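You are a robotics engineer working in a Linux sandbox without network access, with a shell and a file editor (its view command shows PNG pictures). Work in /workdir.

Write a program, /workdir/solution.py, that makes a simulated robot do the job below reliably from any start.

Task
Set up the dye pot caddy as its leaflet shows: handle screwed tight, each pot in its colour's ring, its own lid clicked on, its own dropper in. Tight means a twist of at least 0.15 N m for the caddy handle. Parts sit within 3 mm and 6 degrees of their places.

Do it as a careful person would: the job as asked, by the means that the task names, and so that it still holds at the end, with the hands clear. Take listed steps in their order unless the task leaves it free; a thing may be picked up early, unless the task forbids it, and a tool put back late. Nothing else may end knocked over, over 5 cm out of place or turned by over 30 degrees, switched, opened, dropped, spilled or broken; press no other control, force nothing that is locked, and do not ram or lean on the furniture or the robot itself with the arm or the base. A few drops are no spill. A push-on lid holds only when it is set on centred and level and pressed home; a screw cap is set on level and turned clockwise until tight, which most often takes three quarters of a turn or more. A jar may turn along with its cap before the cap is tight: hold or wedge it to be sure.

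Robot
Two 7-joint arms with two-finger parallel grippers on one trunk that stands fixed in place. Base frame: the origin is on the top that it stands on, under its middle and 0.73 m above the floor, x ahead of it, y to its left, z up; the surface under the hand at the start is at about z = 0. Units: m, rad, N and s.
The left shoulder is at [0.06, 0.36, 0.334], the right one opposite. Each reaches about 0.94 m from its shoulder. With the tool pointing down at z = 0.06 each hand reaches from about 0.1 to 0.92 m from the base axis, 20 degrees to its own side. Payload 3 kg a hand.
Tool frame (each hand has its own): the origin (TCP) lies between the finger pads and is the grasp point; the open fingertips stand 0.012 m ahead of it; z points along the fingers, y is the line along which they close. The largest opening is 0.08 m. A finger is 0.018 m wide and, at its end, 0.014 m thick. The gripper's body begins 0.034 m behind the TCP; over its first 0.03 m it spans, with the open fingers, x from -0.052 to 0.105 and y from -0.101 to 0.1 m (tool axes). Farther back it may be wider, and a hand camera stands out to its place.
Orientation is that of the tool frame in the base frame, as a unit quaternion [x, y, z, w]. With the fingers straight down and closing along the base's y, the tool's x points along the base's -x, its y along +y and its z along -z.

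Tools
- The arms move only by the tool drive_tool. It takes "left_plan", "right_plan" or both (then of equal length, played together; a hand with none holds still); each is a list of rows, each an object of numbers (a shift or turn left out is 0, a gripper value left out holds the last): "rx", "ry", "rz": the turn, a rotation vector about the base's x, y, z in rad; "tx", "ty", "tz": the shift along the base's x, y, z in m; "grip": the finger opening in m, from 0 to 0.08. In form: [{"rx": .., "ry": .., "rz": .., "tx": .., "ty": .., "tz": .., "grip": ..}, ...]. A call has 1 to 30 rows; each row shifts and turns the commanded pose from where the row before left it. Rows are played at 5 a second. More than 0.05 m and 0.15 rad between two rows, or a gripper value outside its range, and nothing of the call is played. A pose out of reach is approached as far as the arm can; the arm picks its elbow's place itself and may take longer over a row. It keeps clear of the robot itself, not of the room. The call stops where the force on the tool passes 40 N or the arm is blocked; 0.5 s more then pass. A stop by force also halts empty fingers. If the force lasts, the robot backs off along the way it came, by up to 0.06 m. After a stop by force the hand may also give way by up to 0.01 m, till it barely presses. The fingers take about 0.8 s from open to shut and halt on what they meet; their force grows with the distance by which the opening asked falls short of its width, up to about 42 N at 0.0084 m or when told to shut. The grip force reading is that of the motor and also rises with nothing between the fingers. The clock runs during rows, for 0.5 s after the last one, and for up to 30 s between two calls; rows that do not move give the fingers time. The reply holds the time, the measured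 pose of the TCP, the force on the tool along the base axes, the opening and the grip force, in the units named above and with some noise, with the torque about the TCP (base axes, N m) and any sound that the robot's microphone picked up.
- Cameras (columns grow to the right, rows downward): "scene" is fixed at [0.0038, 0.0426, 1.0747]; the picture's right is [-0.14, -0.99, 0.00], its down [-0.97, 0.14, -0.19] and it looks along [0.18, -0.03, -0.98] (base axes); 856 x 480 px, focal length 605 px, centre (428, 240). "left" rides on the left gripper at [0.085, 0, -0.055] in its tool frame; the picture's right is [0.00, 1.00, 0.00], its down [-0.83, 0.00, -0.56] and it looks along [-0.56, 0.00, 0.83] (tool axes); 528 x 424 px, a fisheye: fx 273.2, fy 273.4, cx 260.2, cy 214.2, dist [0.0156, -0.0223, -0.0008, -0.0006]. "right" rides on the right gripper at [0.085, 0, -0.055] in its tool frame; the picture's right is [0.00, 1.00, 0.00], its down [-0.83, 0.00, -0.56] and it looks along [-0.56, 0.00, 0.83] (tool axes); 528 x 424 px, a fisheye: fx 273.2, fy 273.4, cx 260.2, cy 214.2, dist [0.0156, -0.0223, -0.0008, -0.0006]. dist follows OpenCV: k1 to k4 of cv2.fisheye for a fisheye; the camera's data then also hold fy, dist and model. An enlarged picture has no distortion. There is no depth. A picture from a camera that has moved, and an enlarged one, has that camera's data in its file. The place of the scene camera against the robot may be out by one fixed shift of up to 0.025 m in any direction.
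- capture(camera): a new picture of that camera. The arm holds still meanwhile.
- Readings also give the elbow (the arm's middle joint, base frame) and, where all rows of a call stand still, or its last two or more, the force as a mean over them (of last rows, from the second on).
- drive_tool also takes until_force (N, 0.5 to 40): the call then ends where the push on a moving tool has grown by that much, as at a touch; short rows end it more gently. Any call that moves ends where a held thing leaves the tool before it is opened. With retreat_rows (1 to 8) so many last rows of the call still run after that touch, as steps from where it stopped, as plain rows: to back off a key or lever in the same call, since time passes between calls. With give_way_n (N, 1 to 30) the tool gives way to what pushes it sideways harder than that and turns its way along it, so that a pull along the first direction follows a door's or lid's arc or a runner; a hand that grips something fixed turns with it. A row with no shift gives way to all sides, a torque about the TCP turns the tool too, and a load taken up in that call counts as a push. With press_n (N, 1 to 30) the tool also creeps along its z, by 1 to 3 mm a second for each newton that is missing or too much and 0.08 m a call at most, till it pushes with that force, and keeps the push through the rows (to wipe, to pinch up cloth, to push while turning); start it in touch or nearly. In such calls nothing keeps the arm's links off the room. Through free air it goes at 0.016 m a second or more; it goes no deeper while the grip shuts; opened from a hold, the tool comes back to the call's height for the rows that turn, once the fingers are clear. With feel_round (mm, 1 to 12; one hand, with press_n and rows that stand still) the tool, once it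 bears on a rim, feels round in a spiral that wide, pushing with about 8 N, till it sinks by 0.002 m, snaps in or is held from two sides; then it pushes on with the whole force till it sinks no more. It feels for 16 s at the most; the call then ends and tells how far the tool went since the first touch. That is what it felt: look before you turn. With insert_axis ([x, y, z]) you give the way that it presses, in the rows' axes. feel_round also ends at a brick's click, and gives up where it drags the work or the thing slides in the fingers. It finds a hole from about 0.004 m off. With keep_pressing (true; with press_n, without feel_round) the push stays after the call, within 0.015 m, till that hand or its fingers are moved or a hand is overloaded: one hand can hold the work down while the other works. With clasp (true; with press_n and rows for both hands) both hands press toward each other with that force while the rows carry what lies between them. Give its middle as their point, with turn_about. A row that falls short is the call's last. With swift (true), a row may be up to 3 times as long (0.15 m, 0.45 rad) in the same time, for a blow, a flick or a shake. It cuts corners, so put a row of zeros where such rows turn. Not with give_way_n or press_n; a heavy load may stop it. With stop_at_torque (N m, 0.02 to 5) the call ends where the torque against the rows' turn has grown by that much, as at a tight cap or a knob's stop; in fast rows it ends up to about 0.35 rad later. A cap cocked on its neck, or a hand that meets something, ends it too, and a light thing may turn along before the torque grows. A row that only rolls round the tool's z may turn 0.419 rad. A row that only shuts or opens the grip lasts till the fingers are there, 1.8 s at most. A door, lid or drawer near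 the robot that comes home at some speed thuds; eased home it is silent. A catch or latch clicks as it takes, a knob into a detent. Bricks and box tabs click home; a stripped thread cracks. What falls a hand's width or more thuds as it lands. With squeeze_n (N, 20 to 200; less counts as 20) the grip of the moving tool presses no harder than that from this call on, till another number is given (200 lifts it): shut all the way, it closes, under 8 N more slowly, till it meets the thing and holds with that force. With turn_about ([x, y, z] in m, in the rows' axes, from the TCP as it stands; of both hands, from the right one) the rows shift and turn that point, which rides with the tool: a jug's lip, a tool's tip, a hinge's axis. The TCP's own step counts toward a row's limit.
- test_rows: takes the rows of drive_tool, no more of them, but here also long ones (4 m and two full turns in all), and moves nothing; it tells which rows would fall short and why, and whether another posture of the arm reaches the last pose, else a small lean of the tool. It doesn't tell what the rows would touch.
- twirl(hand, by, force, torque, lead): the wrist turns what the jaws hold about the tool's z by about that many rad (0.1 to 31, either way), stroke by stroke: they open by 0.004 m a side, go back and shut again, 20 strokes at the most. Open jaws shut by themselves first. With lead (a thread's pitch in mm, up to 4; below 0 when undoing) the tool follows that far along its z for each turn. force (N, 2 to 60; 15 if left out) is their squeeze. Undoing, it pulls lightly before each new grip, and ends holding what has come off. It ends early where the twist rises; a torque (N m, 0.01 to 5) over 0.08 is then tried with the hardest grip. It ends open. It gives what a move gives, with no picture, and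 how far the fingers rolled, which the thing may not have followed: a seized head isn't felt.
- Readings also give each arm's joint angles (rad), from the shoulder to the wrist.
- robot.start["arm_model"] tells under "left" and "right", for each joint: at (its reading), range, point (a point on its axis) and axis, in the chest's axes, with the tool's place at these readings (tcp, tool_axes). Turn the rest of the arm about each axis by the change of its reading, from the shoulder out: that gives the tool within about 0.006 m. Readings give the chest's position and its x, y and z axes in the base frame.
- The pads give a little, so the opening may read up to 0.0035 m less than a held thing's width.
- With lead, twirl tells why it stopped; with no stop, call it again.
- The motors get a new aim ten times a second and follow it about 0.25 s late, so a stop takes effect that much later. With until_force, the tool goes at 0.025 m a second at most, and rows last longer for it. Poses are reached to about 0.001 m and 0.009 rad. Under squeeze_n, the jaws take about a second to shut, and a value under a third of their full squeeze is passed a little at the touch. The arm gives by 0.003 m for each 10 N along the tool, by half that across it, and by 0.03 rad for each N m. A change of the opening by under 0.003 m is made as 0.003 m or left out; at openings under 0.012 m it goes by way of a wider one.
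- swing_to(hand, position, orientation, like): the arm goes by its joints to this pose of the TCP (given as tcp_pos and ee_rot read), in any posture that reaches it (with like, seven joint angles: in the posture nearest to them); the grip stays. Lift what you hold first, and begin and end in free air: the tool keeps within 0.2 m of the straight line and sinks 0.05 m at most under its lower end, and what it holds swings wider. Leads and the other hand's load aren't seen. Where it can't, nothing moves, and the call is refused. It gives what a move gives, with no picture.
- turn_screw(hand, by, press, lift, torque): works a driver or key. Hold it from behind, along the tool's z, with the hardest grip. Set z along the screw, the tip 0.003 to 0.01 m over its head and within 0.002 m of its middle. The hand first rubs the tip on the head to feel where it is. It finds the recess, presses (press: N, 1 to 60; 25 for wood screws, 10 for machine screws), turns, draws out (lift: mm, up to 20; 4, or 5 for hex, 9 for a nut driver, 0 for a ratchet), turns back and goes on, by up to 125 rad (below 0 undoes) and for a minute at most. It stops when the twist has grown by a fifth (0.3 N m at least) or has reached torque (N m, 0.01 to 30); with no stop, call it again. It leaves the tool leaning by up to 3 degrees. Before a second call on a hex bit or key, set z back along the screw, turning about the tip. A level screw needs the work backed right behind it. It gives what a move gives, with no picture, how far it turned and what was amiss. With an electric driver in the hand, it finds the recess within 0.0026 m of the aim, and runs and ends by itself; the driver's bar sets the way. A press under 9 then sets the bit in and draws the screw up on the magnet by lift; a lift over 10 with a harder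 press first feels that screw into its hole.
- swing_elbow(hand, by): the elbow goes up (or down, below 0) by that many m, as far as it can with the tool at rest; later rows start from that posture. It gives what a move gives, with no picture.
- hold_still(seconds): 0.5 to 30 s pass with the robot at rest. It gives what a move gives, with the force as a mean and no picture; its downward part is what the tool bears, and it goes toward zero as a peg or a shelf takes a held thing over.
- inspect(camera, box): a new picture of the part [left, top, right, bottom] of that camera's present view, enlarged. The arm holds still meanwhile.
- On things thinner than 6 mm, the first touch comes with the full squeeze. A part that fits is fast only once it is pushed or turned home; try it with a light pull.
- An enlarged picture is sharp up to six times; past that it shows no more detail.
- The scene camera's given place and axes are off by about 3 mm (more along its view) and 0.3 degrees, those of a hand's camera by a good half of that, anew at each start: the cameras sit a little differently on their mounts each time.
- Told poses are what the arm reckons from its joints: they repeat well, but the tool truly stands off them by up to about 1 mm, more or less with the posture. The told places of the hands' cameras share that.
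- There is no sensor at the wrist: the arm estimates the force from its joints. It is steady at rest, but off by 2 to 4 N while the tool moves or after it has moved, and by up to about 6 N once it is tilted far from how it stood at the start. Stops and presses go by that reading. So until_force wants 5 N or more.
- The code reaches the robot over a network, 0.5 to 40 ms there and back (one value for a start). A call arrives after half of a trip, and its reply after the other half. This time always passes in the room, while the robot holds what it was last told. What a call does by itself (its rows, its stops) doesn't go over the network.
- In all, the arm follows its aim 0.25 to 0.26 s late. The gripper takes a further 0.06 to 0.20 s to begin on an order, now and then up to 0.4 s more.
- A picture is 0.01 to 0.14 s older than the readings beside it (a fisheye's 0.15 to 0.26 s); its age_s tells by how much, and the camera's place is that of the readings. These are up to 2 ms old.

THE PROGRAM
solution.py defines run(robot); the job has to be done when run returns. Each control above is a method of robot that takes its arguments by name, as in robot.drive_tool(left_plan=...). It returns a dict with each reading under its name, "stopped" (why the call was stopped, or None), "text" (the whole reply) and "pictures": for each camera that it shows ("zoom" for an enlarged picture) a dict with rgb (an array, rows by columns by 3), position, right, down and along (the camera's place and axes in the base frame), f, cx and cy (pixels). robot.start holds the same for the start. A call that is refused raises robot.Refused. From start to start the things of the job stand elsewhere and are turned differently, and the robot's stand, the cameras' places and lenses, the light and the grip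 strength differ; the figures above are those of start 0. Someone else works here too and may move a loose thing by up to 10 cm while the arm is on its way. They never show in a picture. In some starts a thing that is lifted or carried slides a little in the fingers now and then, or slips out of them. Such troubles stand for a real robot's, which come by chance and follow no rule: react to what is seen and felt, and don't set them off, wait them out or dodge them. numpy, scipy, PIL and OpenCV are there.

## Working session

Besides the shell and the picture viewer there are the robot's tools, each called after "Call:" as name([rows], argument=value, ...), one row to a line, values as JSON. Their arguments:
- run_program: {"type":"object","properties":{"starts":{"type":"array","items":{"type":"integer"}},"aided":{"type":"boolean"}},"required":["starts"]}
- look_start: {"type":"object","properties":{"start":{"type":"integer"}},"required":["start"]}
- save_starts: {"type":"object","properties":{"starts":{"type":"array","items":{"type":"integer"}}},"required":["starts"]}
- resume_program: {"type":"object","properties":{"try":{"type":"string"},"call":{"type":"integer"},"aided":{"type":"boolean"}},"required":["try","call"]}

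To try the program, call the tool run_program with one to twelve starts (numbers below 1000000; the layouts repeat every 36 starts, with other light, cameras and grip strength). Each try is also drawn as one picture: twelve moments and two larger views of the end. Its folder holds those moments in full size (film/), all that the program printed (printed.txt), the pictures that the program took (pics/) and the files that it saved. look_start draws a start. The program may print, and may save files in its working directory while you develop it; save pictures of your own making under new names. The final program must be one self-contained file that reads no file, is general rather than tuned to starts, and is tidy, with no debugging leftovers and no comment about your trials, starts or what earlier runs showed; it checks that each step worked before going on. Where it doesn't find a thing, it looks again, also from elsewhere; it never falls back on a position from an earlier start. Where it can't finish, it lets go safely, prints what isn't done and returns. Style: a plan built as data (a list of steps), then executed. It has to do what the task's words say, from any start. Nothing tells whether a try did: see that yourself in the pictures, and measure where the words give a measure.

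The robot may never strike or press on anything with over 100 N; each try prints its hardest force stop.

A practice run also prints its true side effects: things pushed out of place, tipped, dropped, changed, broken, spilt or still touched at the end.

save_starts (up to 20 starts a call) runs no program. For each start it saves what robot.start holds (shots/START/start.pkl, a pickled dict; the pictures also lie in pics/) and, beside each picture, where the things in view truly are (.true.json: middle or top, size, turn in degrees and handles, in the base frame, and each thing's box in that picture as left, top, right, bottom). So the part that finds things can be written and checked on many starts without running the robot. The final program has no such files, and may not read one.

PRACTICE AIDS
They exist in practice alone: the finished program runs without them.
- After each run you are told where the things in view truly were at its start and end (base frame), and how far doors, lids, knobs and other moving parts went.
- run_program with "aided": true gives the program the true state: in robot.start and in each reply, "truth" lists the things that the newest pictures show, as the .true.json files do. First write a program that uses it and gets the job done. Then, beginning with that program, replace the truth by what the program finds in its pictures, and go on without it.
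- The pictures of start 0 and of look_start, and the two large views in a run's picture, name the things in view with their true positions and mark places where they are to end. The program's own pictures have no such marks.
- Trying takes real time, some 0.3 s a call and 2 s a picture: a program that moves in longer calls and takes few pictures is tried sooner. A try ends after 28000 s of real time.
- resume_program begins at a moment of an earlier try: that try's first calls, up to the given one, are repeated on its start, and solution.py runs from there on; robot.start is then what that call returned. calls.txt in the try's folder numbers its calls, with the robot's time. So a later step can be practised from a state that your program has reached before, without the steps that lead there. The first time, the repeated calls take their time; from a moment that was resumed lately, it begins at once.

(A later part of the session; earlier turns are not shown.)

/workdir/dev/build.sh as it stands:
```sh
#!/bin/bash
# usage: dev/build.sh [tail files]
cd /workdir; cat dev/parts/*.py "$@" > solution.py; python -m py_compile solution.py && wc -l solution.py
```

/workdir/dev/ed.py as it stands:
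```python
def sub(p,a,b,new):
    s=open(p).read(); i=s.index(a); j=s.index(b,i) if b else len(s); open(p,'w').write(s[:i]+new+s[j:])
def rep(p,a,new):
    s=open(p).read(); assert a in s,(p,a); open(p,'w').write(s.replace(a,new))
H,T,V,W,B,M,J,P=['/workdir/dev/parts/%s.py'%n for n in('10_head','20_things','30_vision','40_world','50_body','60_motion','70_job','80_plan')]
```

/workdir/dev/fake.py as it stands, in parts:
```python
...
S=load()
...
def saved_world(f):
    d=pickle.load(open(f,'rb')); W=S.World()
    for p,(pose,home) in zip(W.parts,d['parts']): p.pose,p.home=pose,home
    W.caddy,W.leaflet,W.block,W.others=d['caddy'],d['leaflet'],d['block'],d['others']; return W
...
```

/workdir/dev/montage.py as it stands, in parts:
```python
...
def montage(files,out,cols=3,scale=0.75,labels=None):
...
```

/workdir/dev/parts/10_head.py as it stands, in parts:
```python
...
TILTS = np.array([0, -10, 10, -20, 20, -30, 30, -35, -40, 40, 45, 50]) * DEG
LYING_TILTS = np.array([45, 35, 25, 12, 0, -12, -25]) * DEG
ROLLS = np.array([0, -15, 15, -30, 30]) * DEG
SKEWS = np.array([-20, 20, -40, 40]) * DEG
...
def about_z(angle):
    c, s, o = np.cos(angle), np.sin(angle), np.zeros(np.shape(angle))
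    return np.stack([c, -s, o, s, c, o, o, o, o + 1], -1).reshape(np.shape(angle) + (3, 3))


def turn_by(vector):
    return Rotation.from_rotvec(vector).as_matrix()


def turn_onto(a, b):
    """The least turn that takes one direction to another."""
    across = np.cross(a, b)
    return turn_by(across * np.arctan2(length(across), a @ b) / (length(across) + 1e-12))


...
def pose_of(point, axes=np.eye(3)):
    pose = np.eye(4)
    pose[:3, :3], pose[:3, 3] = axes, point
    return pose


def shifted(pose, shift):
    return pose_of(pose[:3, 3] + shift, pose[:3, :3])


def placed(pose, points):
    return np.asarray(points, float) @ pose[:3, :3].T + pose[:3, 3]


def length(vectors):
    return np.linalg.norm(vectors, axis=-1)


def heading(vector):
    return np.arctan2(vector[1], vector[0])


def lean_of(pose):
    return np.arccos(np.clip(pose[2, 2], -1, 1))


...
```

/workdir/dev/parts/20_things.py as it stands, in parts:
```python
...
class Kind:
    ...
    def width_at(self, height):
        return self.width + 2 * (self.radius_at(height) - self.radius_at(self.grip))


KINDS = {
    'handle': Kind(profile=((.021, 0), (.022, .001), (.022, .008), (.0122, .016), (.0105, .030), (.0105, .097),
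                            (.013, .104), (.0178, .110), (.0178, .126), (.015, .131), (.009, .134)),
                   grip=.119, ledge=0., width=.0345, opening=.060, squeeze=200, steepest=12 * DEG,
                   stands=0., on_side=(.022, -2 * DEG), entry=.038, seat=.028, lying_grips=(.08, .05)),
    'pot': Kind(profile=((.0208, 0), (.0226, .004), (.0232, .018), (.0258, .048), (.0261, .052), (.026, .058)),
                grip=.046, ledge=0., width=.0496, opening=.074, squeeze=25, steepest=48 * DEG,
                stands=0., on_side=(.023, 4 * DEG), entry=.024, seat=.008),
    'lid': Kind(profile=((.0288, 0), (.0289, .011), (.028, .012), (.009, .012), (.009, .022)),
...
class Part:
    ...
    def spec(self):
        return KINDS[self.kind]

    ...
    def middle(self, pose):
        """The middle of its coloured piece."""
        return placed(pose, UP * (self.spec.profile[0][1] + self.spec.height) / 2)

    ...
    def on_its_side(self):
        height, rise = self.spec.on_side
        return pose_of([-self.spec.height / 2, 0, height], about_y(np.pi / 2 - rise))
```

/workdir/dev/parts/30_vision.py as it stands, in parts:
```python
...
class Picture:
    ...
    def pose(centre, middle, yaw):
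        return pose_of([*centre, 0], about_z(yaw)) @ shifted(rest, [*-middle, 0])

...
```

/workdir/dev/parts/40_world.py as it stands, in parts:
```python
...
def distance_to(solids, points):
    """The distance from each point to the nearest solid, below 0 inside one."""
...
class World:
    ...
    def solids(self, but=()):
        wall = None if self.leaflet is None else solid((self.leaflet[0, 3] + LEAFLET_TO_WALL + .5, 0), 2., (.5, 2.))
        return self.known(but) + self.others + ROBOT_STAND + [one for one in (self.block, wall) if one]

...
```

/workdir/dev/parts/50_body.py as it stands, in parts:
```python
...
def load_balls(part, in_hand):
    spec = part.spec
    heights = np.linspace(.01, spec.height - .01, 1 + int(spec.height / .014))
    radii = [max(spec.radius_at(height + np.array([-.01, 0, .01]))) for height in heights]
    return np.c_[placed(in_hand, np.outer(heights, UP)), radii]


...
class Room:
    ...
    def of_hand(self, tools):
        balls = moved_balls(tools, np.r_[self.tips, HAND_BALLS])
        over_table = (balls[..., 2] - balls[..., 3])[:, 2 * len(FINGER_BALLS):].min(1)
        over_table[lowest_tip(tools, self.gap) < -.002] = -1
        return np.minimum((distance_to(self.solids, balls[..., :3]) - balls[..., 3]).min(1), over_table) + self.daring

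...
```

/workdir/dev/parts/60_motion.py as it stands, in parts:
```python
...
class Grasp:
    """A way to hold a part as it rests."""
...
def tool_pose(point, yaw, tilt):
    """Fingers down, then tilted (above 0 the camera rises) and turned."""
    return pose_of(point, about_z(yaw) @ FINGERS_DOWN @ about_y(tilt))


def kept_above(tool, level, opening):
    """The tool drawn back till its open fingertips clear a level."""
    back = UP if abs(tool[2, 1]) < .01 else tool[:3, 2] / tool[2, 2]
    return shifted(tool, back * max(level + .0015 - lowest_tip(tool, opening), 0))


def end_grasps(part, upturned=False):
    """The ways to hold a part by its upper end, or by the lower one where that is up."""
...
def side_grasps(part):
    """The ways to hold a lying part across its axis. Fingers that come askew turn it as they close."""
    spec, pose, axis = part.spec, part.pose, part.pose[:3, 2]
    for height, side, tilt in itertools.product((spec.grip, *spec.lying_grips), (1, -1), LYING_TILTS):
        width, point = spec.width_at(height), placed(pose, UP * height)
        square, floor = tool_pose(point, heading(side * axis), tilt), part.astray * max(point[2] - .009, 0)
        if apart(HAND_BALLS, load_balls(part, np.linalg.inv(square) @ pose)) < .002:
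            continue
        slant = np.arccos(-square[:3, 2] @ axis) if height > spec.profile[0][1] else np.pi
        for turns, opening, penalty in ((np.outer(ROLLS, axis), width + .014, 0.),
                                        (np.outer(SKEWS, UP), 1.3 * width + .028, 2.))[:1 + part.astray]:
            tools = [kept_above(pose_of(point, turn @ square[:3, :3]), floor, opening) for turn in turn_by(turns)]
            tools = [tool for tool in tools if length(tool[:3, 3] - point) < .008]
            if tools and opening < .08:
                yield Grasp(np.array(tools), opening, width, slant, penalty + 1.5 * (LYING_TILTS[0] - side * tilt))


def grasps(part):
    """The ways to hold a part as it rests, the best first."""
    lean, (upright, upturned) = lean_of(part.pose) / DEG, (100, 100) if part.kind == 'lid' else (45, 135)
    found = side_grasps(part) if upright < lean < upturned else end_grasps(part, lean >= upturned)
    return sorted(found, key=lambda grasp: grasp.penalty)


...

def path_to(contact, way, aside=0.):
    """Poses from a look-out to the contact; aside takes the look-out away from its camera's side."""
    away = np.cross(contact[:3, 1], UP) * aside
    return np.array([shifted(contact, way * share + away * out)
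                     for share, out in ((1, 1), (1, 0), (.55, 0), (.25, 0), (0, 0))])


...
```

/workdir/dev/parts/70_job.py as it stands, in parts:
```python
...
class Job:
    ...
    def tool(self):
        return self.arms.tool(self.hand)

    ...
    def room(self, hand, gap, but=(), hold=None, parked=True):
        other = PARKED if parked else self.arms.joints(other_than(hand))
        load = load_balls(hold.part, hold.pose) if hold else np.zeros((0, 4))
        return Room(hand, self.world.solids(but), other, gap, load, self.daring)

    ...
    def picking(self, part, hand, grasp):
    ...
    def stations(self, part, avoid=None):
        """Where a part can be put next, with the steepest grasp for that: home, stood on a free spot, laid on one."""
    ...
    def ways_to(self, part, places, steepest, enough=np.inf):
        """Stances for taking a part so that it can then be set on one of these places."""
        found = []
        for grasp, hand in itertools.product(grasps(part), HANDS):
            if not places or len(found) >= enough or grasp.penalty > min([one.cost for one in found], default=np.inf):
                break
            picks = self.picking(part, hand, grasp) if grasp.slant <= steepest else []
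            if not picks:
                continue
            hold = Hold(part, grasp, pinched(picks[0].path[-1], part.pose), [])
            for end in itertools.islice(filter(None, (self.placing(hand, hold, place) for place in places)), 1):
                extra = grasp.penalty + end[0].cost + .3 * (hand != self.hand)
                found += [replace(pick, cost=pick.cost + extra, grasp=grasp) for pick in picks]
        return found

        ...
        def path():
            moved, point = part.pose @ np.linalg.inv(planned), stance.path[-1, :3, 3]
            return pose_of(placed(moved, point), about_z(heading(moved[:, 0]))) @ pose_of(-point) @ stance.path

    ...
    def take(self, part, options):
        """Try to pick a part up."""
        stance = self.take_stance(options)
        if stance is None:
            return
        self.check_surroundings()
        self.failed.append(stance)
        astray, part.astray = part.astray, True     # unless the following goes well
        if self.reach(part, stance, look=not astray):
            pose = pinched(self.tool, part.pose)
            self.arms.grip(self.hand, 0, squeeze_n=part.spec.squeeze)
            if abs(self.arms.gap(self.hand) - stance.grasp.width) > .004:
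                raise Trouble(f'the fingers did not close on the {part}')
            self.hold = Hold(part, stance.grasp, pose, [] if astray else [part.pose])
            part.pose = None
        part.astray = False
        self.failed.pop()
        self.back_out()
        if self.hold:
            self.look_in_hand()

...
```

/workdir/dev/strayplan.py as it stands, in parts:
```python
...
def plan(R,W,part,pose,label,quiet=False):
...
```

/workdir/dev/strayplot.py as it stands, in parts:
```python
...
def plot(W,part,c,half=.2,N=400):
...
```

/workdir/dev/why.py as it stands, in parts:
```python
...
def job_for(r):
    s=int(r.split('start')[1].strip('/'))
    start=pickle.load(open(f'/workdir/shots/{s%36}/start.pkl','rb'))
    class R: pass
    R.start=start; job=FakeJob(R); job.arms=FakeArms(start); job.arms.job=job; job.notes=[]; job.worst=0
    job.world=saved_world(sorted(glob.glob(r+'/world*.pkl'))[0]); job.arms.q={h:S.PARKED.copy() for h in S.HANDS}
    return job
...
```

```bash
cd /workdir; sed -n 80,140p dev/fake.py; cat dev/off.py dev/strayplot.py; diff dev/parts_032/60_motion.py dev/parts_shove/60_motion.py; diff dev/parts_032/70_job.py dev/parts_shove/70_job.py
```

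```text
    job.finish()
    print(s,*out,'| swings',job.arms.log.count('s'),'short',job.arms.log.count('short'),'way %.0f'%job.arms.way,'worst %.1f'%job.worst,'t %.0f'%(time.time()-t0),flush=True)
if __name__=='__main__':
    for s in sys.argv[1:]:
        if s.isdigit(): dry(int(s))
        else: dry(int(s.split('start')[1].strip('/')),saved_world(sorted(glob.glob(s+'/world*.pkl'))[0]))
# offline helpers: load parts as one module + survey pictures
import glob, json, sys, types, cv2, numpy as np
sys.path.insert(0,'/workdir/dev')
from layouts import things
from montage import montage
def load(upto='99'):
    m=types.ModuleType('sol'); sys.modules['sol']=m
    src=''.join(open(f).read() for f in sorted(glob.glob('/workdir/dev/parts/*.py')) if f.split('/')[-1][:2]<=upto)
    open('/tmp/sol_src.py','w').write(src); exec(compile(src,'/tmp/sol_src.py','exec'),m.__dict__); return m
def raw(f):
    d=json.load(open(f[:-4]+'.json')); d['rgb']=cv2.imread(f)[...,::-1].copy(); return d
CAMAX=np.array([[0,1,0],[-.8255,0,-.5644],[-.5644,0,.8255]])
def tool_of(S,d):
    A=np.array([d['right'],d['down'],d['along']]); R=A.T@CAMAX; return S.pose_of(np.array(d['position'])-R@[.085,0,-.055],R)
def picture(S,f,hand=None,gap=.08,**k):
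    hand=hand or ('left' if 'left' in f.split('/')[-1] else 'right'); d=raw(f)
    p=S.Picture(d,S.white_of(raw('/'.join(f.split('/')[:-1])+f'/000_{hand}.png')['rgb']),tool_of(S,d),gap,**k); p.rgb=d['rgb']; return p
SURV=(0,1,3,7,9,10,11,13,15,19,21,29)
def survey(S,s): return [picture(S,f) for f in sorted(glob.glob(f'/workdir/runs/013_start{s}/pics/*.png')) if '000_' not in f]
def draw(S,p,items,scale=1):
    im=cv2.resize(p.rgb[...,::-1].copy(),None,fx=scale,fy=scale,interpolation=cv2.INTER_CUBIC)
    for model,pose in items:
        for c,X,N in S.outline(p,model,pose):
            for u in p.project(X): cv2.circle(im,tuple(np.int32(((u+.5)*scale-.5)*16)),int(16*max(.6,.4*scale)),(255,0,255),-1,cv2.LINE_AA,4)
    return im
def calibrated(S,f,hand=None,gap=.08):
    hand=hand or ('left' if 'left' in f.split('/')[-1] else 'right')
    return picture(S,f,hand,gap,mount=S.mount_of(picture(S,'/'.join(f.split('/')[:-1])+f'/000_{hand}.png')))
def survey(S,s): return [calibrated(S,f) for f in sorted(glob.glob(f'/workdir/runs/013_start{s}/pics/*.png')) if '000_' not in f]
import pickle
class Try:
    """pictures of a try by the call number of log.txt, with the world as it was known then"""
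    def __init__(s,S,R):
        s.S=S; s.R=R=glob.glob(f'/workdir/runs/{R}*')[0]; meta=pickle.load(open(R+'/pics.pkl','rb'))
        files=[f for f in sorted(glob.glob(R+'/pics/*.png'),key=lambda f:int(f.split('/')[-1].split('_')[0])) if '/000_' not in f]
        s.meta={m['n']:dict(m,file=f) for m,f in zip(meta,files)}
        for h in ('left','right'):
            ms=[m for m in s.meta.values() if m['hand']==h]
            if ms and np.abs(ms[0]['eye']).max()<.02:
                d=json.load(open(ms[0]['file'][:-4]+'.json')); mount=S.placed(np.linalg.inv(ms[0]['tool']),d['position'])+ms[0]['eye']
                for m in ms: m['old']=S.placed(np.linalg.inv(m['tool']),json.load(open(m['file'][:-4]+'.json'))['position'])+m['eye']; m['eye']=mount
    def pic(s,n,old=False):
        m=s.meta[n]; d=raw(m['file']); p=s.S.Picture(d,m['white'],m['tool'],m['gap'],m['old' if old else 'eye']); p.rgb=d['rgb']; return p
    def world(s,n):
        m=s.meta[n]; W=s.S.World()
        for p,(pose,home) in zip(W.parts,m['parts']): p.pose,p.home=pose,home
        W.caddy,W.leaflet,W.block,W.others=m['caddy'],m['leaflet'],m['block'],m['others']; return W
import sys; sys.path.insert(0,'/workdir/dev')
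from strayplan import *
def plot(W,part,c,half=.2,N=400):
    im=np.full((N,N,3),255,np.uint8); k=N/2/half
    px=lambda p:np.int32(np.c_[N/2-(p[:,1]-c[1])*k,N/2-(p[:,0]-c[0])*k])
    for one in sorted(W.solids([part]),key=lambda o:o[7]):
        C=S.corners_of(one,0); g=int(max(0,220-one[7]*700))
        cv2.fillConvexPoly(im,cv2.convexHull(px(C[:16])),(g,g,g)); cv2.polylines(im,[cv2.convexHull(px(C[:16]))],True,(255,0,0))
    for _,prof,off in part.whole_model:
        C=S.placed(part.pose,S.surface(prof)[2])
        for a,b in zip(C,C[1:]): cv2.fillConvexPoly(im,cv2.convexHull(px(np.r_[a,b])),(0,0,255))
    return im
if __name__=='__main__':
    ims=[];lab=[]
    for spec in sys.argv[1:]:
        r,col,kind=spec.split(':')
        for R,W,part,pose in stray_cases(['runs/029_start'+r]):
            if part.colour[0]==col and part.kind==kind:
                part.pose=pose; ims.append(plot(W,part,part.middle(pose))); lab.append(spec)
    montage(ims,'/tmp/m.png',cols=4,scale=.8,labels=lab)
101a102,125
> def shoves(part, solids, middle):
>     """Pushes that take a part, or one end of it, to more room near the table's middle: where they start and end."""
>     balls, found = load_balls(part, part.pose), []
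>     for point, way in itertools.product(balls[::3, :3], about_z(YAWS[::2])[:, :, 0]):
>         pushed = balls[np.abs(np.cross(balls[:, :3] - point, way)[:, 2]) < .025]
>         shifts = np.outer(np.arange(0, .15, .01), way)
>         rooms = distance_to(solids, pushed[:, :3] + shifts[:, None]) - pushed[:, 3]
>         gains = (np.minimum(rooms, .08) - np.minimum(rooms[0], .08)).sum(1) / len(balls)
>         gains[np.minimum.accumulate(rooms.min(1)) < min(rooms[0].min(), TIGHT) - .003] = 0
>         gains[(np.abs(point + shifts - middle)[:, :2] > [.24, .42]).any(1)] = 0
>         behind = point - way * ((point - pushed[:, :3]) @ way + pushed[:, 3]).max()
>         behind[2] = max(point[2], .016)
>         found += [(gain, behind - .016 * way, behind + shift) for gain, shift in zip(gains[3::3], shifts[3::3])]
>     return [ends for gain, *ends in sorted(found, key=lambda one: -one[0]) if gain > .004]
> 
> 
> def shoving_paths(part, start, end):
>     """Paths on which the shut fingers come down beside a part and push it along."""
>     tools = np.array([tool_pose(0, yaw, tilt) for yaw in YAWS[::2] for tilt in np.array([0, -15, 15, -30, 30]) * DEG])
>     paths = tools[:, None] + [pose_of(stop) - np.eye(4) for stop in (start + UP * .1, start + UP * .05, start, end)]
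>     hands = moved_balls(paths[:, 2], np.r_[finger_balls(0), HAND_BALLS])
>     return paths[apart(hands, load_balls(part, part.pose)) > .002]
> 
> 
121c145,146
<     paths = paths[room.of_hand(paths[:, -1]) > TIGHT] if len(paths) else []
---
>     for stop in (-1, -2):
>         paths = paths[room.of_hand(paths[:, stop]) > TIGHT] if len(paths) else []
285c285
<         middle = np.array([.38, self.world.leaflet[1, 3], .01])
---
>         middle = self.world.middle()
355,356c355
<         self.failed.clear()
<         raise Blocked(f'the {part} cannot be taken so that it fits its place')
---
>         return part, [], []
359a359,377
>     def shove(self, part):
>         """Push a part that lies too close to something out into the open. Tells whether there was a way."""
>         def options(paths):
>             return [one for hand in HANDS
>                     for one in stances(self.room(hand, 0., [part]), self.room(hand, .08), paths)]
> 
>         pushes = (shoving_paths(part, *ends) for ends in shoves(part, self.world.solids([part]), self.world.middle()))
>         stance = next(filter(None, map(self.take_stance, filter(None, map(options, pushes)))), None)
>         if stance:
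>             self.arms.grip(self.hand, 0, squeeze_n=20)
>             self.opening, self.way_out, part.astray = 0., stance.path[0], True
>             self.glide(stance.path[1], .001)
>             if not self.arms.feel(self.hand, stance.path[2], 9):
>                 self.arms.feel(self.hand, stance.path[-1], 9)
>                 self.way_out = shifted(self.tool, stance.path[0, :3, 3] - stance.path[2, :3, 3])
>             self.back_out()
>             self.survey()
>         return bool(stance)
> 
456c474,477
<             self.take(taken, options)
---
>             if options:
>                 self.take(taken, options)
>             elif not ((part.lying or part.kind == 'lid') and self.shove(part)):
>                 break
463a485
>         self.failed.clear()
495c517
<     def stroke(self, knob, angle, step):
---
>     def stroke(self, knob, angle, step, twist=TWIST):
504c526
<         stopped = arms.roll(self.hand, -angle, step, press_n=12, stop_at_torque=TWIST)
---
>         stopped = arms.roll(self.hand, -angle, step, press_n=12, stop_at_torque=twist)
564a587,589
>         arms.grip(self.hand, .05)
>         arms.roll(self.hand, NIP, .1)
>         self.stroke(knob, NIP, .03, 3 * TWIST)      # takes up what the wrist undoes as it springs back from a stop
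```

```bash
cd /workdir; cat > dev/case.py <<'E'
import sys; sys.path.insert(0,'/workdir/dev')
from strayplot import *
CASES={'350':('runs/038_start350','world389.pkl','pot','yellow'),'343':('runs/037_start343','world390.pkl','pot','blue')}
def case(k):
    R,f,kind,col=CASES[k]; W=saved_world(R+'/'+f); return R,W,W.part(kind,col)
if __name__=='__main__':
    ims=[]
    for k in sys.argv[1:]:
        R,W,part=case(k); pose=part.pose; ims.append(plot(W,part,part.middle(pose))); print(k,'axis',pose[:3,2].round(2))
        plan(R,W,part,pose,k)
    montage(ims,'/tmp/m.png',cols=4,scale=1,labels=sys.argv[1:])
E
OMP_NUM_THREADS=1 python dev/case.py 350 343
```

```text
350 axis [0.98 0.19 0.07]
350 y pot [0.641 0.282 0.025] lean 86  FAIL annot be taken so that it fits its place 4s
343 axis [-0.11  0.99  0.07]
343 b pot [ 0.503 -0.101  0.024] lean 86  FAIL annot be taken so that it fits its place 10s
```

View /tmp/m.png

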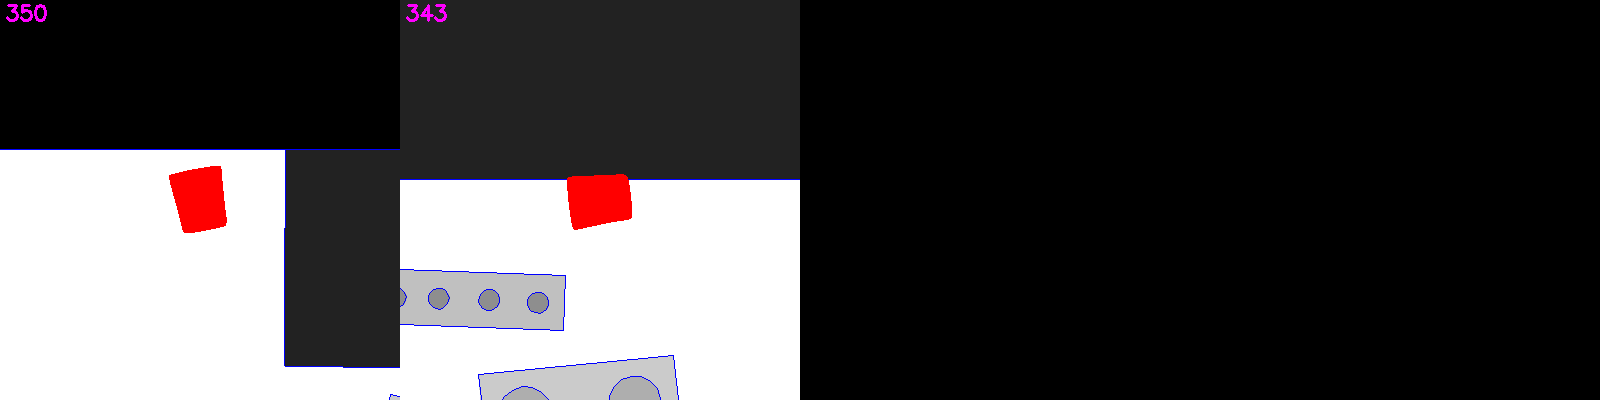

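```bash
cd /workdir; cp -r dev/parts dev/parts_038; cat > dev/mc.py <<'E'
# how many fallen, rolled parts can be picked, by grasp family
import sys; sys.path.insert(0,'/workdir/dev')
from strayplot import *
from why import job_for
UP,DEG=S.UP,S.DEG
def sample(job,part,rng):
    W=job.world; solids=W.solids([part]); ly=W.leaflet[1,3]
    def clear(pose):
        b=S.load_balls(part,pose); return (S.distance_to(solids,b[:,:3])-b[:,3]).min()
    while True:
        p=[rng.uniform(.12,.6),ly+rng.uniform(-.42,.42),0]; yaw=rng.uniform(0,2*np.pi)
        pose=S.pose_of(p,S.about_z(yaw))@part.on_its_side()
        if clear(pose)<0: continue
        way=S.about_z(yaw+rng.normal(0,.3))[:,1]*rng.choice([-1,1])
        for _ in range(int(rng.exponential(.1)/.002)):
            new=S.shifted(pose,way*.002)
            if clear(new)<-.001: break
            pose=new
        m=part.middle(pose)
        if m[0]>.03 and abs(m[1]-ly)<.48: return pose
def setup(R,kind,rng):
    job=job_for(R); W=job.world; part=W.part(kind,str(rng.choice(S.COLOURS))) if kind!='handle' else W.handle
    for p in W.parts:
        if p.kind==kind: break
        p.home,p.pose=True,None
    for p in W.parts:
        if p.kind==kind and p is not part and rng.random()<.5: p.home,p.pose=True,None
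    part.pose=None; pose=sample(job,part,rng); part.pose,part.astray=pose,True; job.daring=S.DARING
    return job,part
def can(job,part,gs): return any(job.picking(part,h,g) for g in gs for h in S.HANDS)
if __name__=='__main__':
    kind=sys.argv[1]; runs=sorted(glob.glob('runs/03[278]_*')); bad=[]; n=int(sys.argv[2])
    for k in range(n):
        job,part=setup(runs[k%len(runs)],kind,np.random.default_rng(k))
        if not can(job,part,S.grasps(part)): bad.append(k)
    print(kind,len(bad),'of',n,bad)
E
(OMP_NUM_THREADS=1 timeout 550 python dev/mc.py pot 150 > /tmp/a.txt 2>&1 &) ; OMP_NUM_THREADS=1 timeout 550 python dev/mc.py handle 150;  OMP_NUM_THREADS=1 timeout 250 python dev/mc.py dropper 150; cat /tmp/a.txt
```

```text
handle 17 of 150 [6, 25, 28, 29, 39, 47, 66, 70, 90, 93, 100, 102, 111, 122, 123, 144, 147]
dropper 30 of 150 [0, 12, 25, 26, 31, 36, 40, 46, 48, 54, 55, 63, 73, 75, 76, 85, 95, 101, 103, 108, 114, 116, 119, 126, 130, 132, 134, 136, 137, 142]
pot 52 of 150 [0, 1, 5, 10, 16, 21, 25, 26, 27, 36, 37, 38, 40, 45, 46, 47, 48, 52, 56, 58, 60, 63, 67, 72, 73, 74, 75, 76, 78, 83, 85, 89, 95, 101, 103, 105, 106, 107, 108, 110, 112, 113, 114, 116, 119, 125, 130, 131, 136, 142, 145, 149]
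```

```bash
cd /workdir; cat > dev/mc2.py <<'E'
import sys; sys.path.insert(0,'/workdir/dev')
from mc import *
from dataclasses import replace
import itertools
def endwise(part,rolls,swings=(0,),skews=(0,)):
    pose=part.pose; axis=pose[:3,2]*[1,1,0]; axis/=S.length(axis); mid=part.middle(pose)
    for side in (1,-1):
      for skew in skews:
        tools=[]
        for r in rolls:
            T=S.tool_pose(mid,S.heading(side*axis)-np.pi/2+skew*DEG,r*DEG)
            tools.append(S.shifted(T,-.018*T[:3,2]))
        yield S.Grasp(np.array(tools),.078,.057,np.pi,3.)
def with_(part,job,rolls=None,grips=None,tilts=None,skews=None):
    old=S.ROLLS,S.KINDS[part.kind],S.LYING_TILTS,S.SKEWS
    if rolls is not None: S.ROLLS=np.array(rolls)*DEG
    if tilts is not None: S.LYING_TILTS=np.array(tilts)*DEG
    if skews is not None: S.SKEWS=np.array(skews)*DEG
    if grips is not None: S.KINDS[part.kind]=replace(old[1],lying_grips=grips)
    r=can(job,part,S.grasps(part)); S.ROLLS,S.KINDS[part.kind],S.LYING_TILTS,S.SKEWS=old; return r
if __name__=='__main__':
    kind=sys.argv[1]; runs=sorted(glob.glob('runs/03[278]_*')); ims=[];labs=[]; tot=0
    for k in eval(sys.argv[2]):
        job,part=setup(runs[k%len(runs)],kind,np.random.default_rng(k))
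        G={'pot':(.03,.014),'handle':(.1,.08,.065,.05,.035,.005),'dropper':(.095,.074,.063,.045,.033,.022)}[kind]
        R=np.arange(-45,46,7.5); TT=[45,35,25,12,0,-12,-25,-35,-45]
        r=[with_(part,job,rolls=R),with_(part,job,grips=G),with_(part,job,rolls=R,grips=G,tilts=TT),kind=='pot' and can(job,part,list(endwise(part,np.arange(-40,51,10))))]
        tot=tot+np.array(r+[r[2] or r[3]],int)
        if not (r[2] or r[3]): ims.append(plot(job.world,part,part.middle(part.pose),.16,240)); labs.append(str(k))
    print(kind,'rolls, grips, all, endwise, any',tot,'left',labs)
    if ims: montage(ims,f'/tmp/m_{kind}.png',cols=6,scale=1,labels=labs)
E
(OMP_NUM_THREADS=1 timeout 550 python dev/mc2.py pot "[0, 1, 5, 10, 16, 21, 25, 26, 27, 36, 37, 38, 40, 45, 46, 47, 48, 52, 56, 58, 60, 63, 67, 72, 73, 74, 75, 76, 78, 83, 85, 89, 95, 101, 103, 105, 106, 107, 108, 110, 112, 113, 114, 116, 119, 125, 130, 131, 136, 142, 145, 149]" > /tmp/a.txt 2>&1 &) ; OMP_NUM_THREADS=1 timeout 250 python dev/mc2.py handle "[6, 25, 28, 29, 39, 47, 66, 70, 90, 93, 100, 102, 111, 122, 123, 144, 147]";  OMP_NUM_THREADS=1 timeout 300 python dev/mc2.py dropper "[0, 12, 25, 26, 31, 36, 40, 46, 48, 54, 55, 63, 73, 75, 76, 85, 95, 101, 103, 108, 114, 116, 119, 126, 130, 132, 134, 136, 137, 142]"; sleep 20; cat /tmp/a.txt
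```

```text
handle rolls, grips, all, endwise, any [0 3 4 0 4] left ['25', '28', '47', '66', '70', '90', '93', '100', '102', '111', '123', '144', '147']
dropper rolls, grips, all, endwise, any [0 0 1 0 1] left ['0', '12', '25', '26', '31', '36', '40', '48', '54', '55', '63', '73', '75', '76', '85', '95', '101', '103', '108', '114', '116', '119', '126', '130', '132', '134', '136', '137', '142']
pot rolls, grips, all, endwise, any [ 0 12 12 42 43] left ['0', '27', '40', '47', '58', '67', '73', '76', '108']
```

```bash
cd /workdir; python -c "
import cv2,numpy as np
ims=[cv2.imread(f'/tmp/m_{k}.png') for k in ('pot','handle','dropper')]
w=max(i.shape[1] for i in ims)
im=np.vstack([np.pad(i,((0,6),(0,w-i.shape[1]),(0,0))) for i in ims]); cv2.imwrite('/tmp/m.png',cv2.resize(im,None,fx=.7,fy=.7,interpolation=cv2.INTER_AREA))"
```

```text
(no output)
```

View /tmp/m.png

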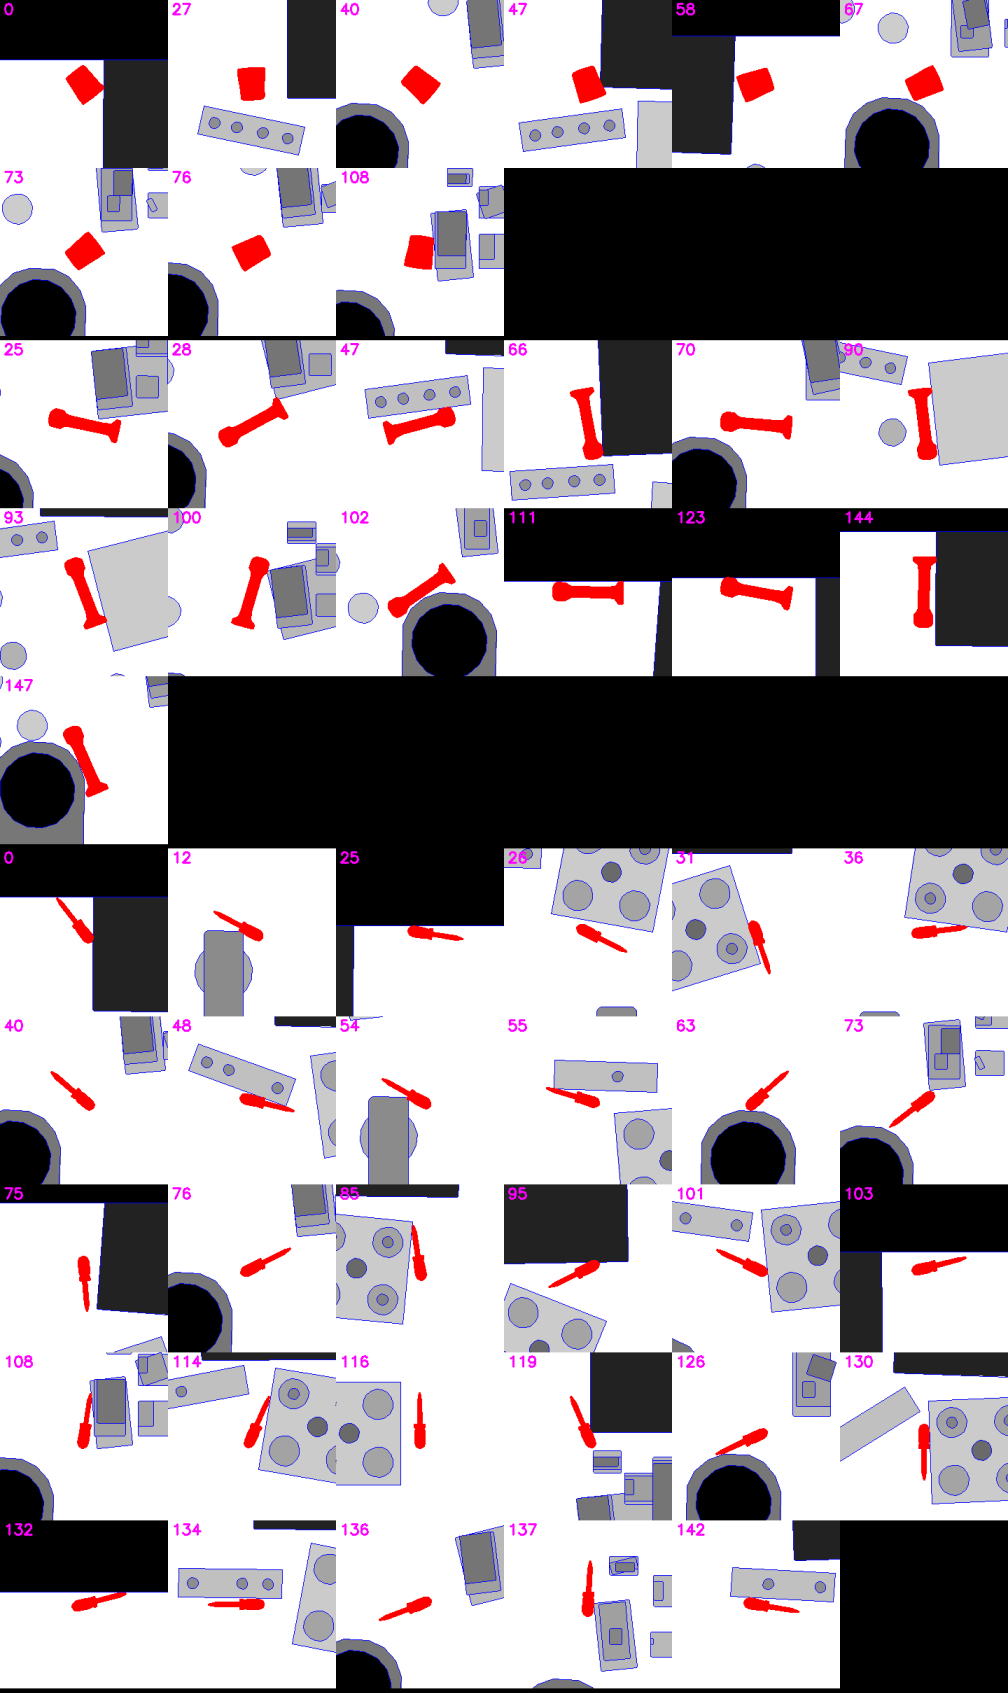

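```bash
cd /workdir; grep -n "pinched" dev/parts/*.py dev/*.py | cut -c1-160; python - <<'E'
import sys; sys.path.insert(0,'dev')
from ed import *
sub(M,"def grasps(part):","def path_to(",'''def lengthwise_grasps(part):
    """The ways to hold a lying pot between its bottom and its rim, where it has rolled against something."""
    for side in (1, -1):
        tools = [tool_pose(part.middle(part.pose), heading(side * part.pose[:3, 2]) - np.pi / 2, tilt) for tilt in TILTS]
        tools = [shifted(tool, (.008 - part.spec.radius) * tool[:3, 2]) for tool in tools]
        yield Grasp(np.array(tools), .078, part.spec.height - .0015, np.pi, 2.)


def grasps(part):
    """The ways to hold a part as it rests, the best first."""
    lean, (upright, upturned) = lean_of(part.pose) / DEG, (100, 100) if part.kind == 'lid' else (45, 135)
    found = list(side_grasps(part) if upright < lean < upturned else end_grasps(part, lean >= upturned))
    if part.kind == 'pot' and abs(lean - 90) < 15:
        found += lengthwise_grasps(part)
    return sorted(found, key=lambda grasp: grasp.penalty)


def pinched(tool, part):
    """The pose of a part in the tool's frame, once the closing fingers have centred it and turned it square."""
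    pose = np.linalg.inv(tool) @ part.pose
    point, axis, square = placed(pose, UP * np.linalg.inv(pose)[2, 3]), pose[:3, 2], [1, 0, 1]
    if abs(axis[1]) > .9:
        point, square = part.middle(pose), [0, 1, 0]
    return pose_of(point * [1, 0, 1], turn_onto(axis, axis * square)) @ shifted(pose, -point)


''')
rep(J,"pinched(picks[0].path[-1], part.pose)","pinched(picks[0].path[-1], part)")
rep(J,"pinched(self.tool, part.pose)","pinched(self.tool, part)")
rep(T,"entry=.024, seat=.008),","entry=.024, seat=.008, lying_grips=(.03, .016)),")
E
OMP_NUM_THREADS=1 python dev/case.py 350 343
```

```text
dev/parts/60_motion.py:76:def pinched(tool, pose):
dev/parts/70_job.py:331:            hold = Hold(part, grasp, pinched(picks[0].path[-1], part.pose), [])
dev/parts/70_job.py:390:            pose = pinched(self.tool, part.pose)
350 axis [0.98 0.19 0.07]
350 y pot [0.641 0.282 0.025] lean 86  FAIL annot be taken so that it fits its place 3s
343 axis [-0.11  0.99  0.07]
343 b pot [ 0.503 -0.101  0.024] lean 86 l-10,l+45 ok 9s
```

```bash
cd /workdir; cat > /tmp/t.py <<'E'
import sys; sys.path.insert(0,'/workdir/dev')
from case import *
from why import job_for
np.set_printoptions(precision=3,suppress=True,linewidth=200)
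DEG=S.DEG;UP=S.UP
R,W,part=case('350'); job=job_for(R); job.world=W; job.daring=0
print(W.leaflet[:3,3],[np.round(o,3) for o in W.others if S.length(np.array(o[:2])-part.pose[:2,3])<.6])
out=[]; axis=part.pose[:3,2]
for h in (.046,.03,.016):
 for side in (1,-1):
  for tilt in range(-50,51,5):
   for roll in range(-45,46,5):
    for skew in (0,-20,20):
     pt=S.placed(part.pose,UP*h); sq=S.tool_pose(pt,S.heading(side*axis),tilt*DEG); op=part.spec.width_at(h)+.014+abs(skew)*.0005
     T=S.pose_of(pt,S.turn_by(UP*skew*DEG)@S.turn_by(axis*roll*DEG)@sq[:3,:3]); T=S.kept_above(T,0,op)
     if S.length(T[:3,3]-pt)<.008: out.append((T,h,side,tilt,roll,skew,op))
c=job.room('left',.064,[part]).of_hand(np.array([o[0] for o in out]))
for k in np.argsort(-c)[:25]:
    o=out[k]; print('%.4f'%c[k],o[1:6],len(job.picking(part,'left',S.Grasp(o[0][None],o[6],.05,0,0))))
E
OMP_NUM_THREADS=1 python /tmp/t.py
```

```text
[ 0.477 -0.015 -0.   ] [array([0.244, 0.738, 0.97 , 0.243, 0.02 , 0.038, 0.003, 0.05 , 0.   ]), array([0.255, 0.718, 0.   , 1.   , 0.012, 0.015, 0.003, 0.085, 0.   ]), array([0.309, 0.697, 0.   , 1.   , 0.015, 0.015, 0.003, 0.05 , 0.   ]), array([0.315, 0.688, 0.   , 1.   , 0.006, 0.009, 0.003, 0.075, 0.   ]), array([0.309, 0.775, 0.   , 1.   , 0.021, 0.033, 0.003, 0.05 , 0.   ]), array([0.309, 0.775, 0.   , 1.   , 0.021, 0.033, 0.003, 0.085, 0.   ]), array([0.309, 0.775, 0.   , 1.   , 0.021, 0.033, 0.003, 0.147, 0.   ]), array([0.248, 0.663, 0.976, 0.217, 0.023, 0.053, 0.003, 0.05 , 0.   ]), array([0.256, 0.648, 0.976, 0.217, 0.019, 0.037, 0.003, 0.085, 0.   ]), array([0.268, 0.632, 0.97 , 0.243, 0.01 , 0.019, 0.003, 0.135, 0.   ])]
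0.0106 (0.016, 1, 0, -25, 20) 3
0.0095 (0.046, 1, -30, -20, -20) 3
0.0092 (0.046, 1, -35, -20, -20) 3
0.0090 (0.016, 1, 5, -25, 20) 3
0.0087 (0.016, 1, -5, -25, -20) 0
0.0083 (0.016, 1, -5, -25, 20) 3
0.0070 (0.046, 1, -20, -25, 0) 3
0.0070 (0.046, -1, 50, -20, -20) 0
0.0069 (0.046, 1, -25, -20, -20) 3
0.0068 (0.03, 1, -30, -20, -20) 3
0.0067 (0.03, 1, -10, -25, 0) 3
0.0065 (0.016, 1, 5, -25, 0) 0
0.0065 (0.03, 1, -35, -20, -20) 3
0.0064 (0.03, 1, -25, -20, -20) 3
0.0061 (0.016, 1, 0, -25, 0) 3
0.0060 (0.046, 1, -40, -20, -20) 0
0.0057 (0.03, 1, -20, -20, -20) 3
0.0056 (0.03, 1, -5, -25, 0) 3
0.0056 (0.046, 1, -25, -25, 0) 3
0.0055 (0.03, 1, -15, -25, 0) 3
0.0055 (0.03, 1, -40, -20, -20) 0
0.0053 (0.016, 1, -5, -25, 0) 3
0.0048 (0.03, 1, -15, -20, -20) 3
0.0047 (0.016, 1, 5, -20, 20) 3
0.0044 (0.016, 1, -30, -20, -20) 3
```

```bash
cd /workdir; python - <<'E'
import sys; sys.path.insert(0,'dev')
from ed import *
rep(H,"ROLLS = np.array([0, -15, 15, -30, 30]) * DEG","ROLLS = np.array([0, -12, 12, -18, 18, -24, 24, -30, 30]) * DEG")
rep(M,'''    for side in (1, -1):
        tools = [tool_pose(part.middle(part.pose), heading(side * part.pose[:3, 2]) - np.pi / 2, tilt) for tilt in TILTS]
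''','''    for yaw in heading(part.pose[:, 2]) + np.array([-90, 90]) * DEG:
        tools = [tool_pose(part.middle(part.pose), yaw, tilt) for tilt in TILTS]
''')
E
OMP_NUM_THREADS=1 python dev/case.py 350 343; cat dev/mkresume.py; cat dev/tail_resume.py | cut -c1-200 | tail -22; sed -n '258,263p' runs/038_start350/calls.txt | cut -c1-200;  sed -n '352,358p' runs/037_start343/calls.txt | cut -c1-200; ls runs/038_start350/*.pkl
```

```text
350 axis [0.98 0.19 0.07]
350 y pot [0.641 0.282 0.025] lean 86  FAIL annot be taken so that it fits its place 3s
343 axis [-0.11  0.99  0.07]
343 b pot [ 0.503 -0.101  0.024] lean 86 l-10,l+45 ok 9s
# usage: mkresume.py worldfile part_index hand [only]  -> dev/tail_resume.py
import sys,pickle,base64,glob,os
d=pickle.load(open(sys.argv[1],'rb')); d['first']=pickle.load(open(sorted(glob.glob(os.path.dirname(sys.argv[1])+'/world*.pkl'))[0],'rb'))['others']
open('/workdir/dev/tail_resume.py','w').write(f'''
import base64 as _b64
_plan_for = plan_for
def plan_for(job):
    d = _pk.loads(_b64.b64decode({base64.b64encode(pickle.dumps(d))!r})); W = job.world; _S['job'] = job
    for p, (pose, home) in zip(W.parts, d['parts']): p.pose, p.home = pose, home
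    W.caddy, W.leaflet, W.block, W.others, W.strangers = d['caddy'], d['leaflet'], d['block'], d['others'], d['first']
    part = W.parts[{sys.argv[2]}]; part.pose, part.astray, part.home = None, True, False; job.hand = '{sys.argv[3]}'
    plan = _plan_for(job); plan[0].action = lambda: job.recover(False)
    plan[1].done = plan[2].done = W.handle.home
    return [s for s in plan if s.stage < 3 or str(part) in s.words] if {len(sys.argv) > 4} else plan
''')

import base64 as _b64
_plan_for = plan_for
def plan_for(job):
    d = _pk.loads(_b64.b64decode(b'gASVXyQAAAAAAAB9lCiMBXBhcnRzlF2UKIwWbnVtcHkuX2NvcmUubXVsdGlhcnJheZSMDF9yZWNvbnN0cnVjdJSTlIwFbnVtcHmUjAduZGFycmF5lJOUSwCFlEMBYpSHlFKUKEsBSwRLBIaUaAaMBWR0eXBllJOUjAJmO
    for p, (pose, home) in zip(W.parts, d['parts']): p.pose, p.home = pose, home
    W.caddy, W.leaflet, W.block, W.others, W.strangers = d['caddy'], d['leaflet'], d['block'], d['others'], d['first']
    part = W.parts[6]; part.pose, part.astray, part.home = None, True, False; job.hand = 'left'
    plan = _plan_for(job); plan[0].action = lambda: job.recover(False)
    plan[1].done = plan[2].done = W.handle.home
    return [s for s in plan if s.stage < 3 or str(part) in s.words] if True else plan
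258 401.6 s drive_tool
259 403.0 s drive_tool
260 404.5 s hold_still
261 406.0 s drive_tool
262 407.1 s drive_tool
263 410.1 s swing_to
352 567.7 s swing_to
353 569.3 s swing_to
354 570.8 s hold_still
355 572.3 s drive_tool
356 573.5 s drive_tool
357 577.1 s swing_to
358 578.1 s hold_still
runs/038_start350/pics.pkl
runs/038_start350/world031.pkl
runs/038_start350/world087.pkl
runs/038_start350/world166.pkl
runs/038_start350/world223.pkl
runs/038_start350/world247.pkl
runs/038_start350/world306.pkl
runs/038_start350/world332.pkl
runs/038_start350/world361.pkl
runs/038_start350/world389.pkl
runs/038_start350/world443.pkl
runs/038_start350/world495.pkl
runs/038_start350/world547.pkl
runs/038_start350/world599.pkl
runs/038_start350/world651.pkl
runs/038_start350/world703.pkl
```

```bash
cd /workdir; cat > /tmp/t.py <<'E'
import sys; sys.path.insert(0,'/workdir/dev')
from case import *
from why import job_for
np.set_printoptions(precision=3,suppress=True,linewidth=200)
DEG=S.DEG;UP=S.UP
R,W,part=case('350'); job=job_for(R); job.world=W; job.daring=0
for part.astray in (False,True):
  for job.daring in (0,S.DARING):
    print(part.astray,job.daring,[(round(g.penalty,1),len(job.picking(part,'left',g))) for g in S.grasps(part) if job.picking(part,'left',g)])
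for places,steep in job.stations(part): print(len(places),steep,len(job.ways_to(part,places,steep)))
g=[g for g in S.grasps(part) if job.picking(part,'left',g)]
E
OMP_NUM_THREADS=1 python /tmp/t.py
```

```text
False 0 [(np.float64(1.2), 3), (np.float64(1.5), 3), (np.float64(1.8), 3)]
False 0.0026 [(np.float64(1.2), 3), (np.float64(1.5), 3), (np.float64(1.5), 3), (np.float64(1.8), 3)]
True 0 []
True 0.0026 []
1 0.8377580409572782 0
4 1.2217304763960306 0
4 3.141592653589793 0
```

```bash
cd /workdir; python - <<'E'
import sys; sys.path.insert(0,'dev')
from ed import *
rep(M,'''        square, floor = tool_pose(point, heading(side * axis), tilt), part.astray * max(point[2] - .009, 0)
''','''        square = tool_pose(point, heading(side * axis), tilt)
        floor = part.astray * max(point[2] - max(width / 2 - .002, .009), 0)    # it may lie on something
''')
E
OMP_NUM_THREADS=1 python dev/case.py 350 343; (OMP_NUM_THREADS=1 timeout 550 python dev/mc.py pot 150 > /tmp/a.txt 2>&1 &) ; OMP_NUM_THREADS=1 timeout 550 python dev/mc.py handle 150; sleep 10; cat /tmp/a.txt; python dev/mkresume.py runs/037_start343/world309.pkl 4 left only; dev/build.sh dev/tail.py dev/tail_resume.py
```

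```text
350 axis [0.98 0.19 0.07]
350 y pot [0.641 0.282 0.025] lean 86  FAIL annot be taken so that it fits its place 3s
343 axis [-0.11  0.99  0.07]
343 b pot [ 0.503 -0.101  0.024] lean 86 l-10,l+45 ok 9s
handle 17 of 150 [6, 25, 28, 29, 39, 47, 66, 70, 90, 93, 100, 102, 111, 122, 123, 144, 147]
pot 6 of 150 [0, 40, 47, 67, 73, 108]
2069 solution.py
```

```bash
cd /workdir; sed -i 's/max(point\[2\] - max(width \/ 2 - .002, .009), 0)    # it/max(point[2] - max(width \/ 2 + .001, .009), 0)    # it/' dev/parts/60_motion.py; OMP_NUM_THREADS=1 python dev/case.py 350; OMP_NUM_THREADS=1 python /tmp/t.py; dev/build.sh dev/tail.py dev/tail_resume.py
```

```text
350 axis [0.98 0.19 0.07]
350 y pot [0.641 0.282 0.025] lean 86 l-0R-24,r+35,r+45 ok 9s
False 0 [(np.float64(1.2), 3), (np.float64(1.5), 3), (np.float64(1.8), 3)]
False 0.0026 [(np.float64(1.2), 3), (np.float64(1.5), 3), (np.float64(1.5), 3), (np.float64(1.8), 3)]
True 0 [(np.float64(1.2), 3), (np.float64(1.5), 3), (np.float64(1.8), 3)]
True 0.0026 [(np.float64(1.2), 3), (np.float64(1.5), 3), (np.float64(1.5), 3), (np.float64(1.8), 3)]
1 0.8377580409572782 0
4 1.2217304763960306 0
4 3.141592653589793 12
2069 solution.py
```

Call:
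resume_program(try="037_start343", call=354)

```text
start 343: the program ran to its end; ended at 694 s after 81 calls; force stops 0; side effects: none; picture: runs/039_start343/film.png
truly, at the start (base frame, m): pot caddy middle [0.243, -0.09, 0.019], turned -85.0 degrees; dye pot middle [0.44, -0.395, 0.029], turned -18.0 degrees; dropper middle [0.402, 0.01, 0.058], turned -93.0 degrees; dye pot middle [0.294, 0.119, 0.029], turned -155.0 degrees; dropper middle [0.406, 0.104, 0.058], turned -93.0 degrees; dye pot middle [0.43, -0.303, 0.029], turned 8.0 degrees; dropper middle [0.4, -0.039, 0.058], turned -93.0 degrees; dye pot middle [0.072, 0.132, 0.029], turned 58.0 degrees; dropper middle [0.404, 0.059, 0.058], turned -93.0 degrees; caddy handle middle [0.434, -0.207, 0.02], turned 174.0 degrees; pot lid middle [0.233, -0.267, 0.011], turned 41.0 degrees; pot lid middle [0.279, -0.448, 0.011], turned 116.0 degrees; pot lid middle [0.172, 0.169, 0.011], turned 144.0 degrees; pot lid middle [0.178, -0.419, 0.011], turned -34.0 degrees; dye pot caddy leaflet middle [0.624, -0.11, 0.133], turned -90.0 degrees; plunger middle [0.42, -0.625, 0.063], turned 90.0 degrees
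truly, at the end (base frame, m): pot caddy middle [0.241, -0.087, 0.019], turned -84.0 degrees; dye pot middle [0.29, -0.026, 0.037], turned -65.0 degrees; dropper middle [0.402, 0.01, 0.058], turned -93.0 degrees; dye pot middle [0.301, -0.136, 0.037], turned 130.0 degrees; dropper middle [0.406, 0.104, 0.058], turned -93.0 degrees; dye pot middle [0.18, -0.039, 0.037], turned 34.0 degrees; dropper middle [0.4, -0.039, 0.058], turned -93.0 degrees; dye pot middle [0.191, -0.146, 0.037], turned -153.0 degrees; dropper middle [0.404, 0.059, 0.058], turned -93.0 degrees; caddy handle middle [0.241, -0.087, 0.091], turned -49.0 degrees; pot lid middle [0.233, -0.267, 0.011], turned 41.0 degrees; pot lid middle [0.279, -0.448, 0.011], turned 116.0 degrees; pot lid middle [0.172, 0.169, 0.011], turned 144.0 degrees; pot lid middle [0.178, -0.419, 0.011], turned -34.0 degrees
The caddy is set up.
```

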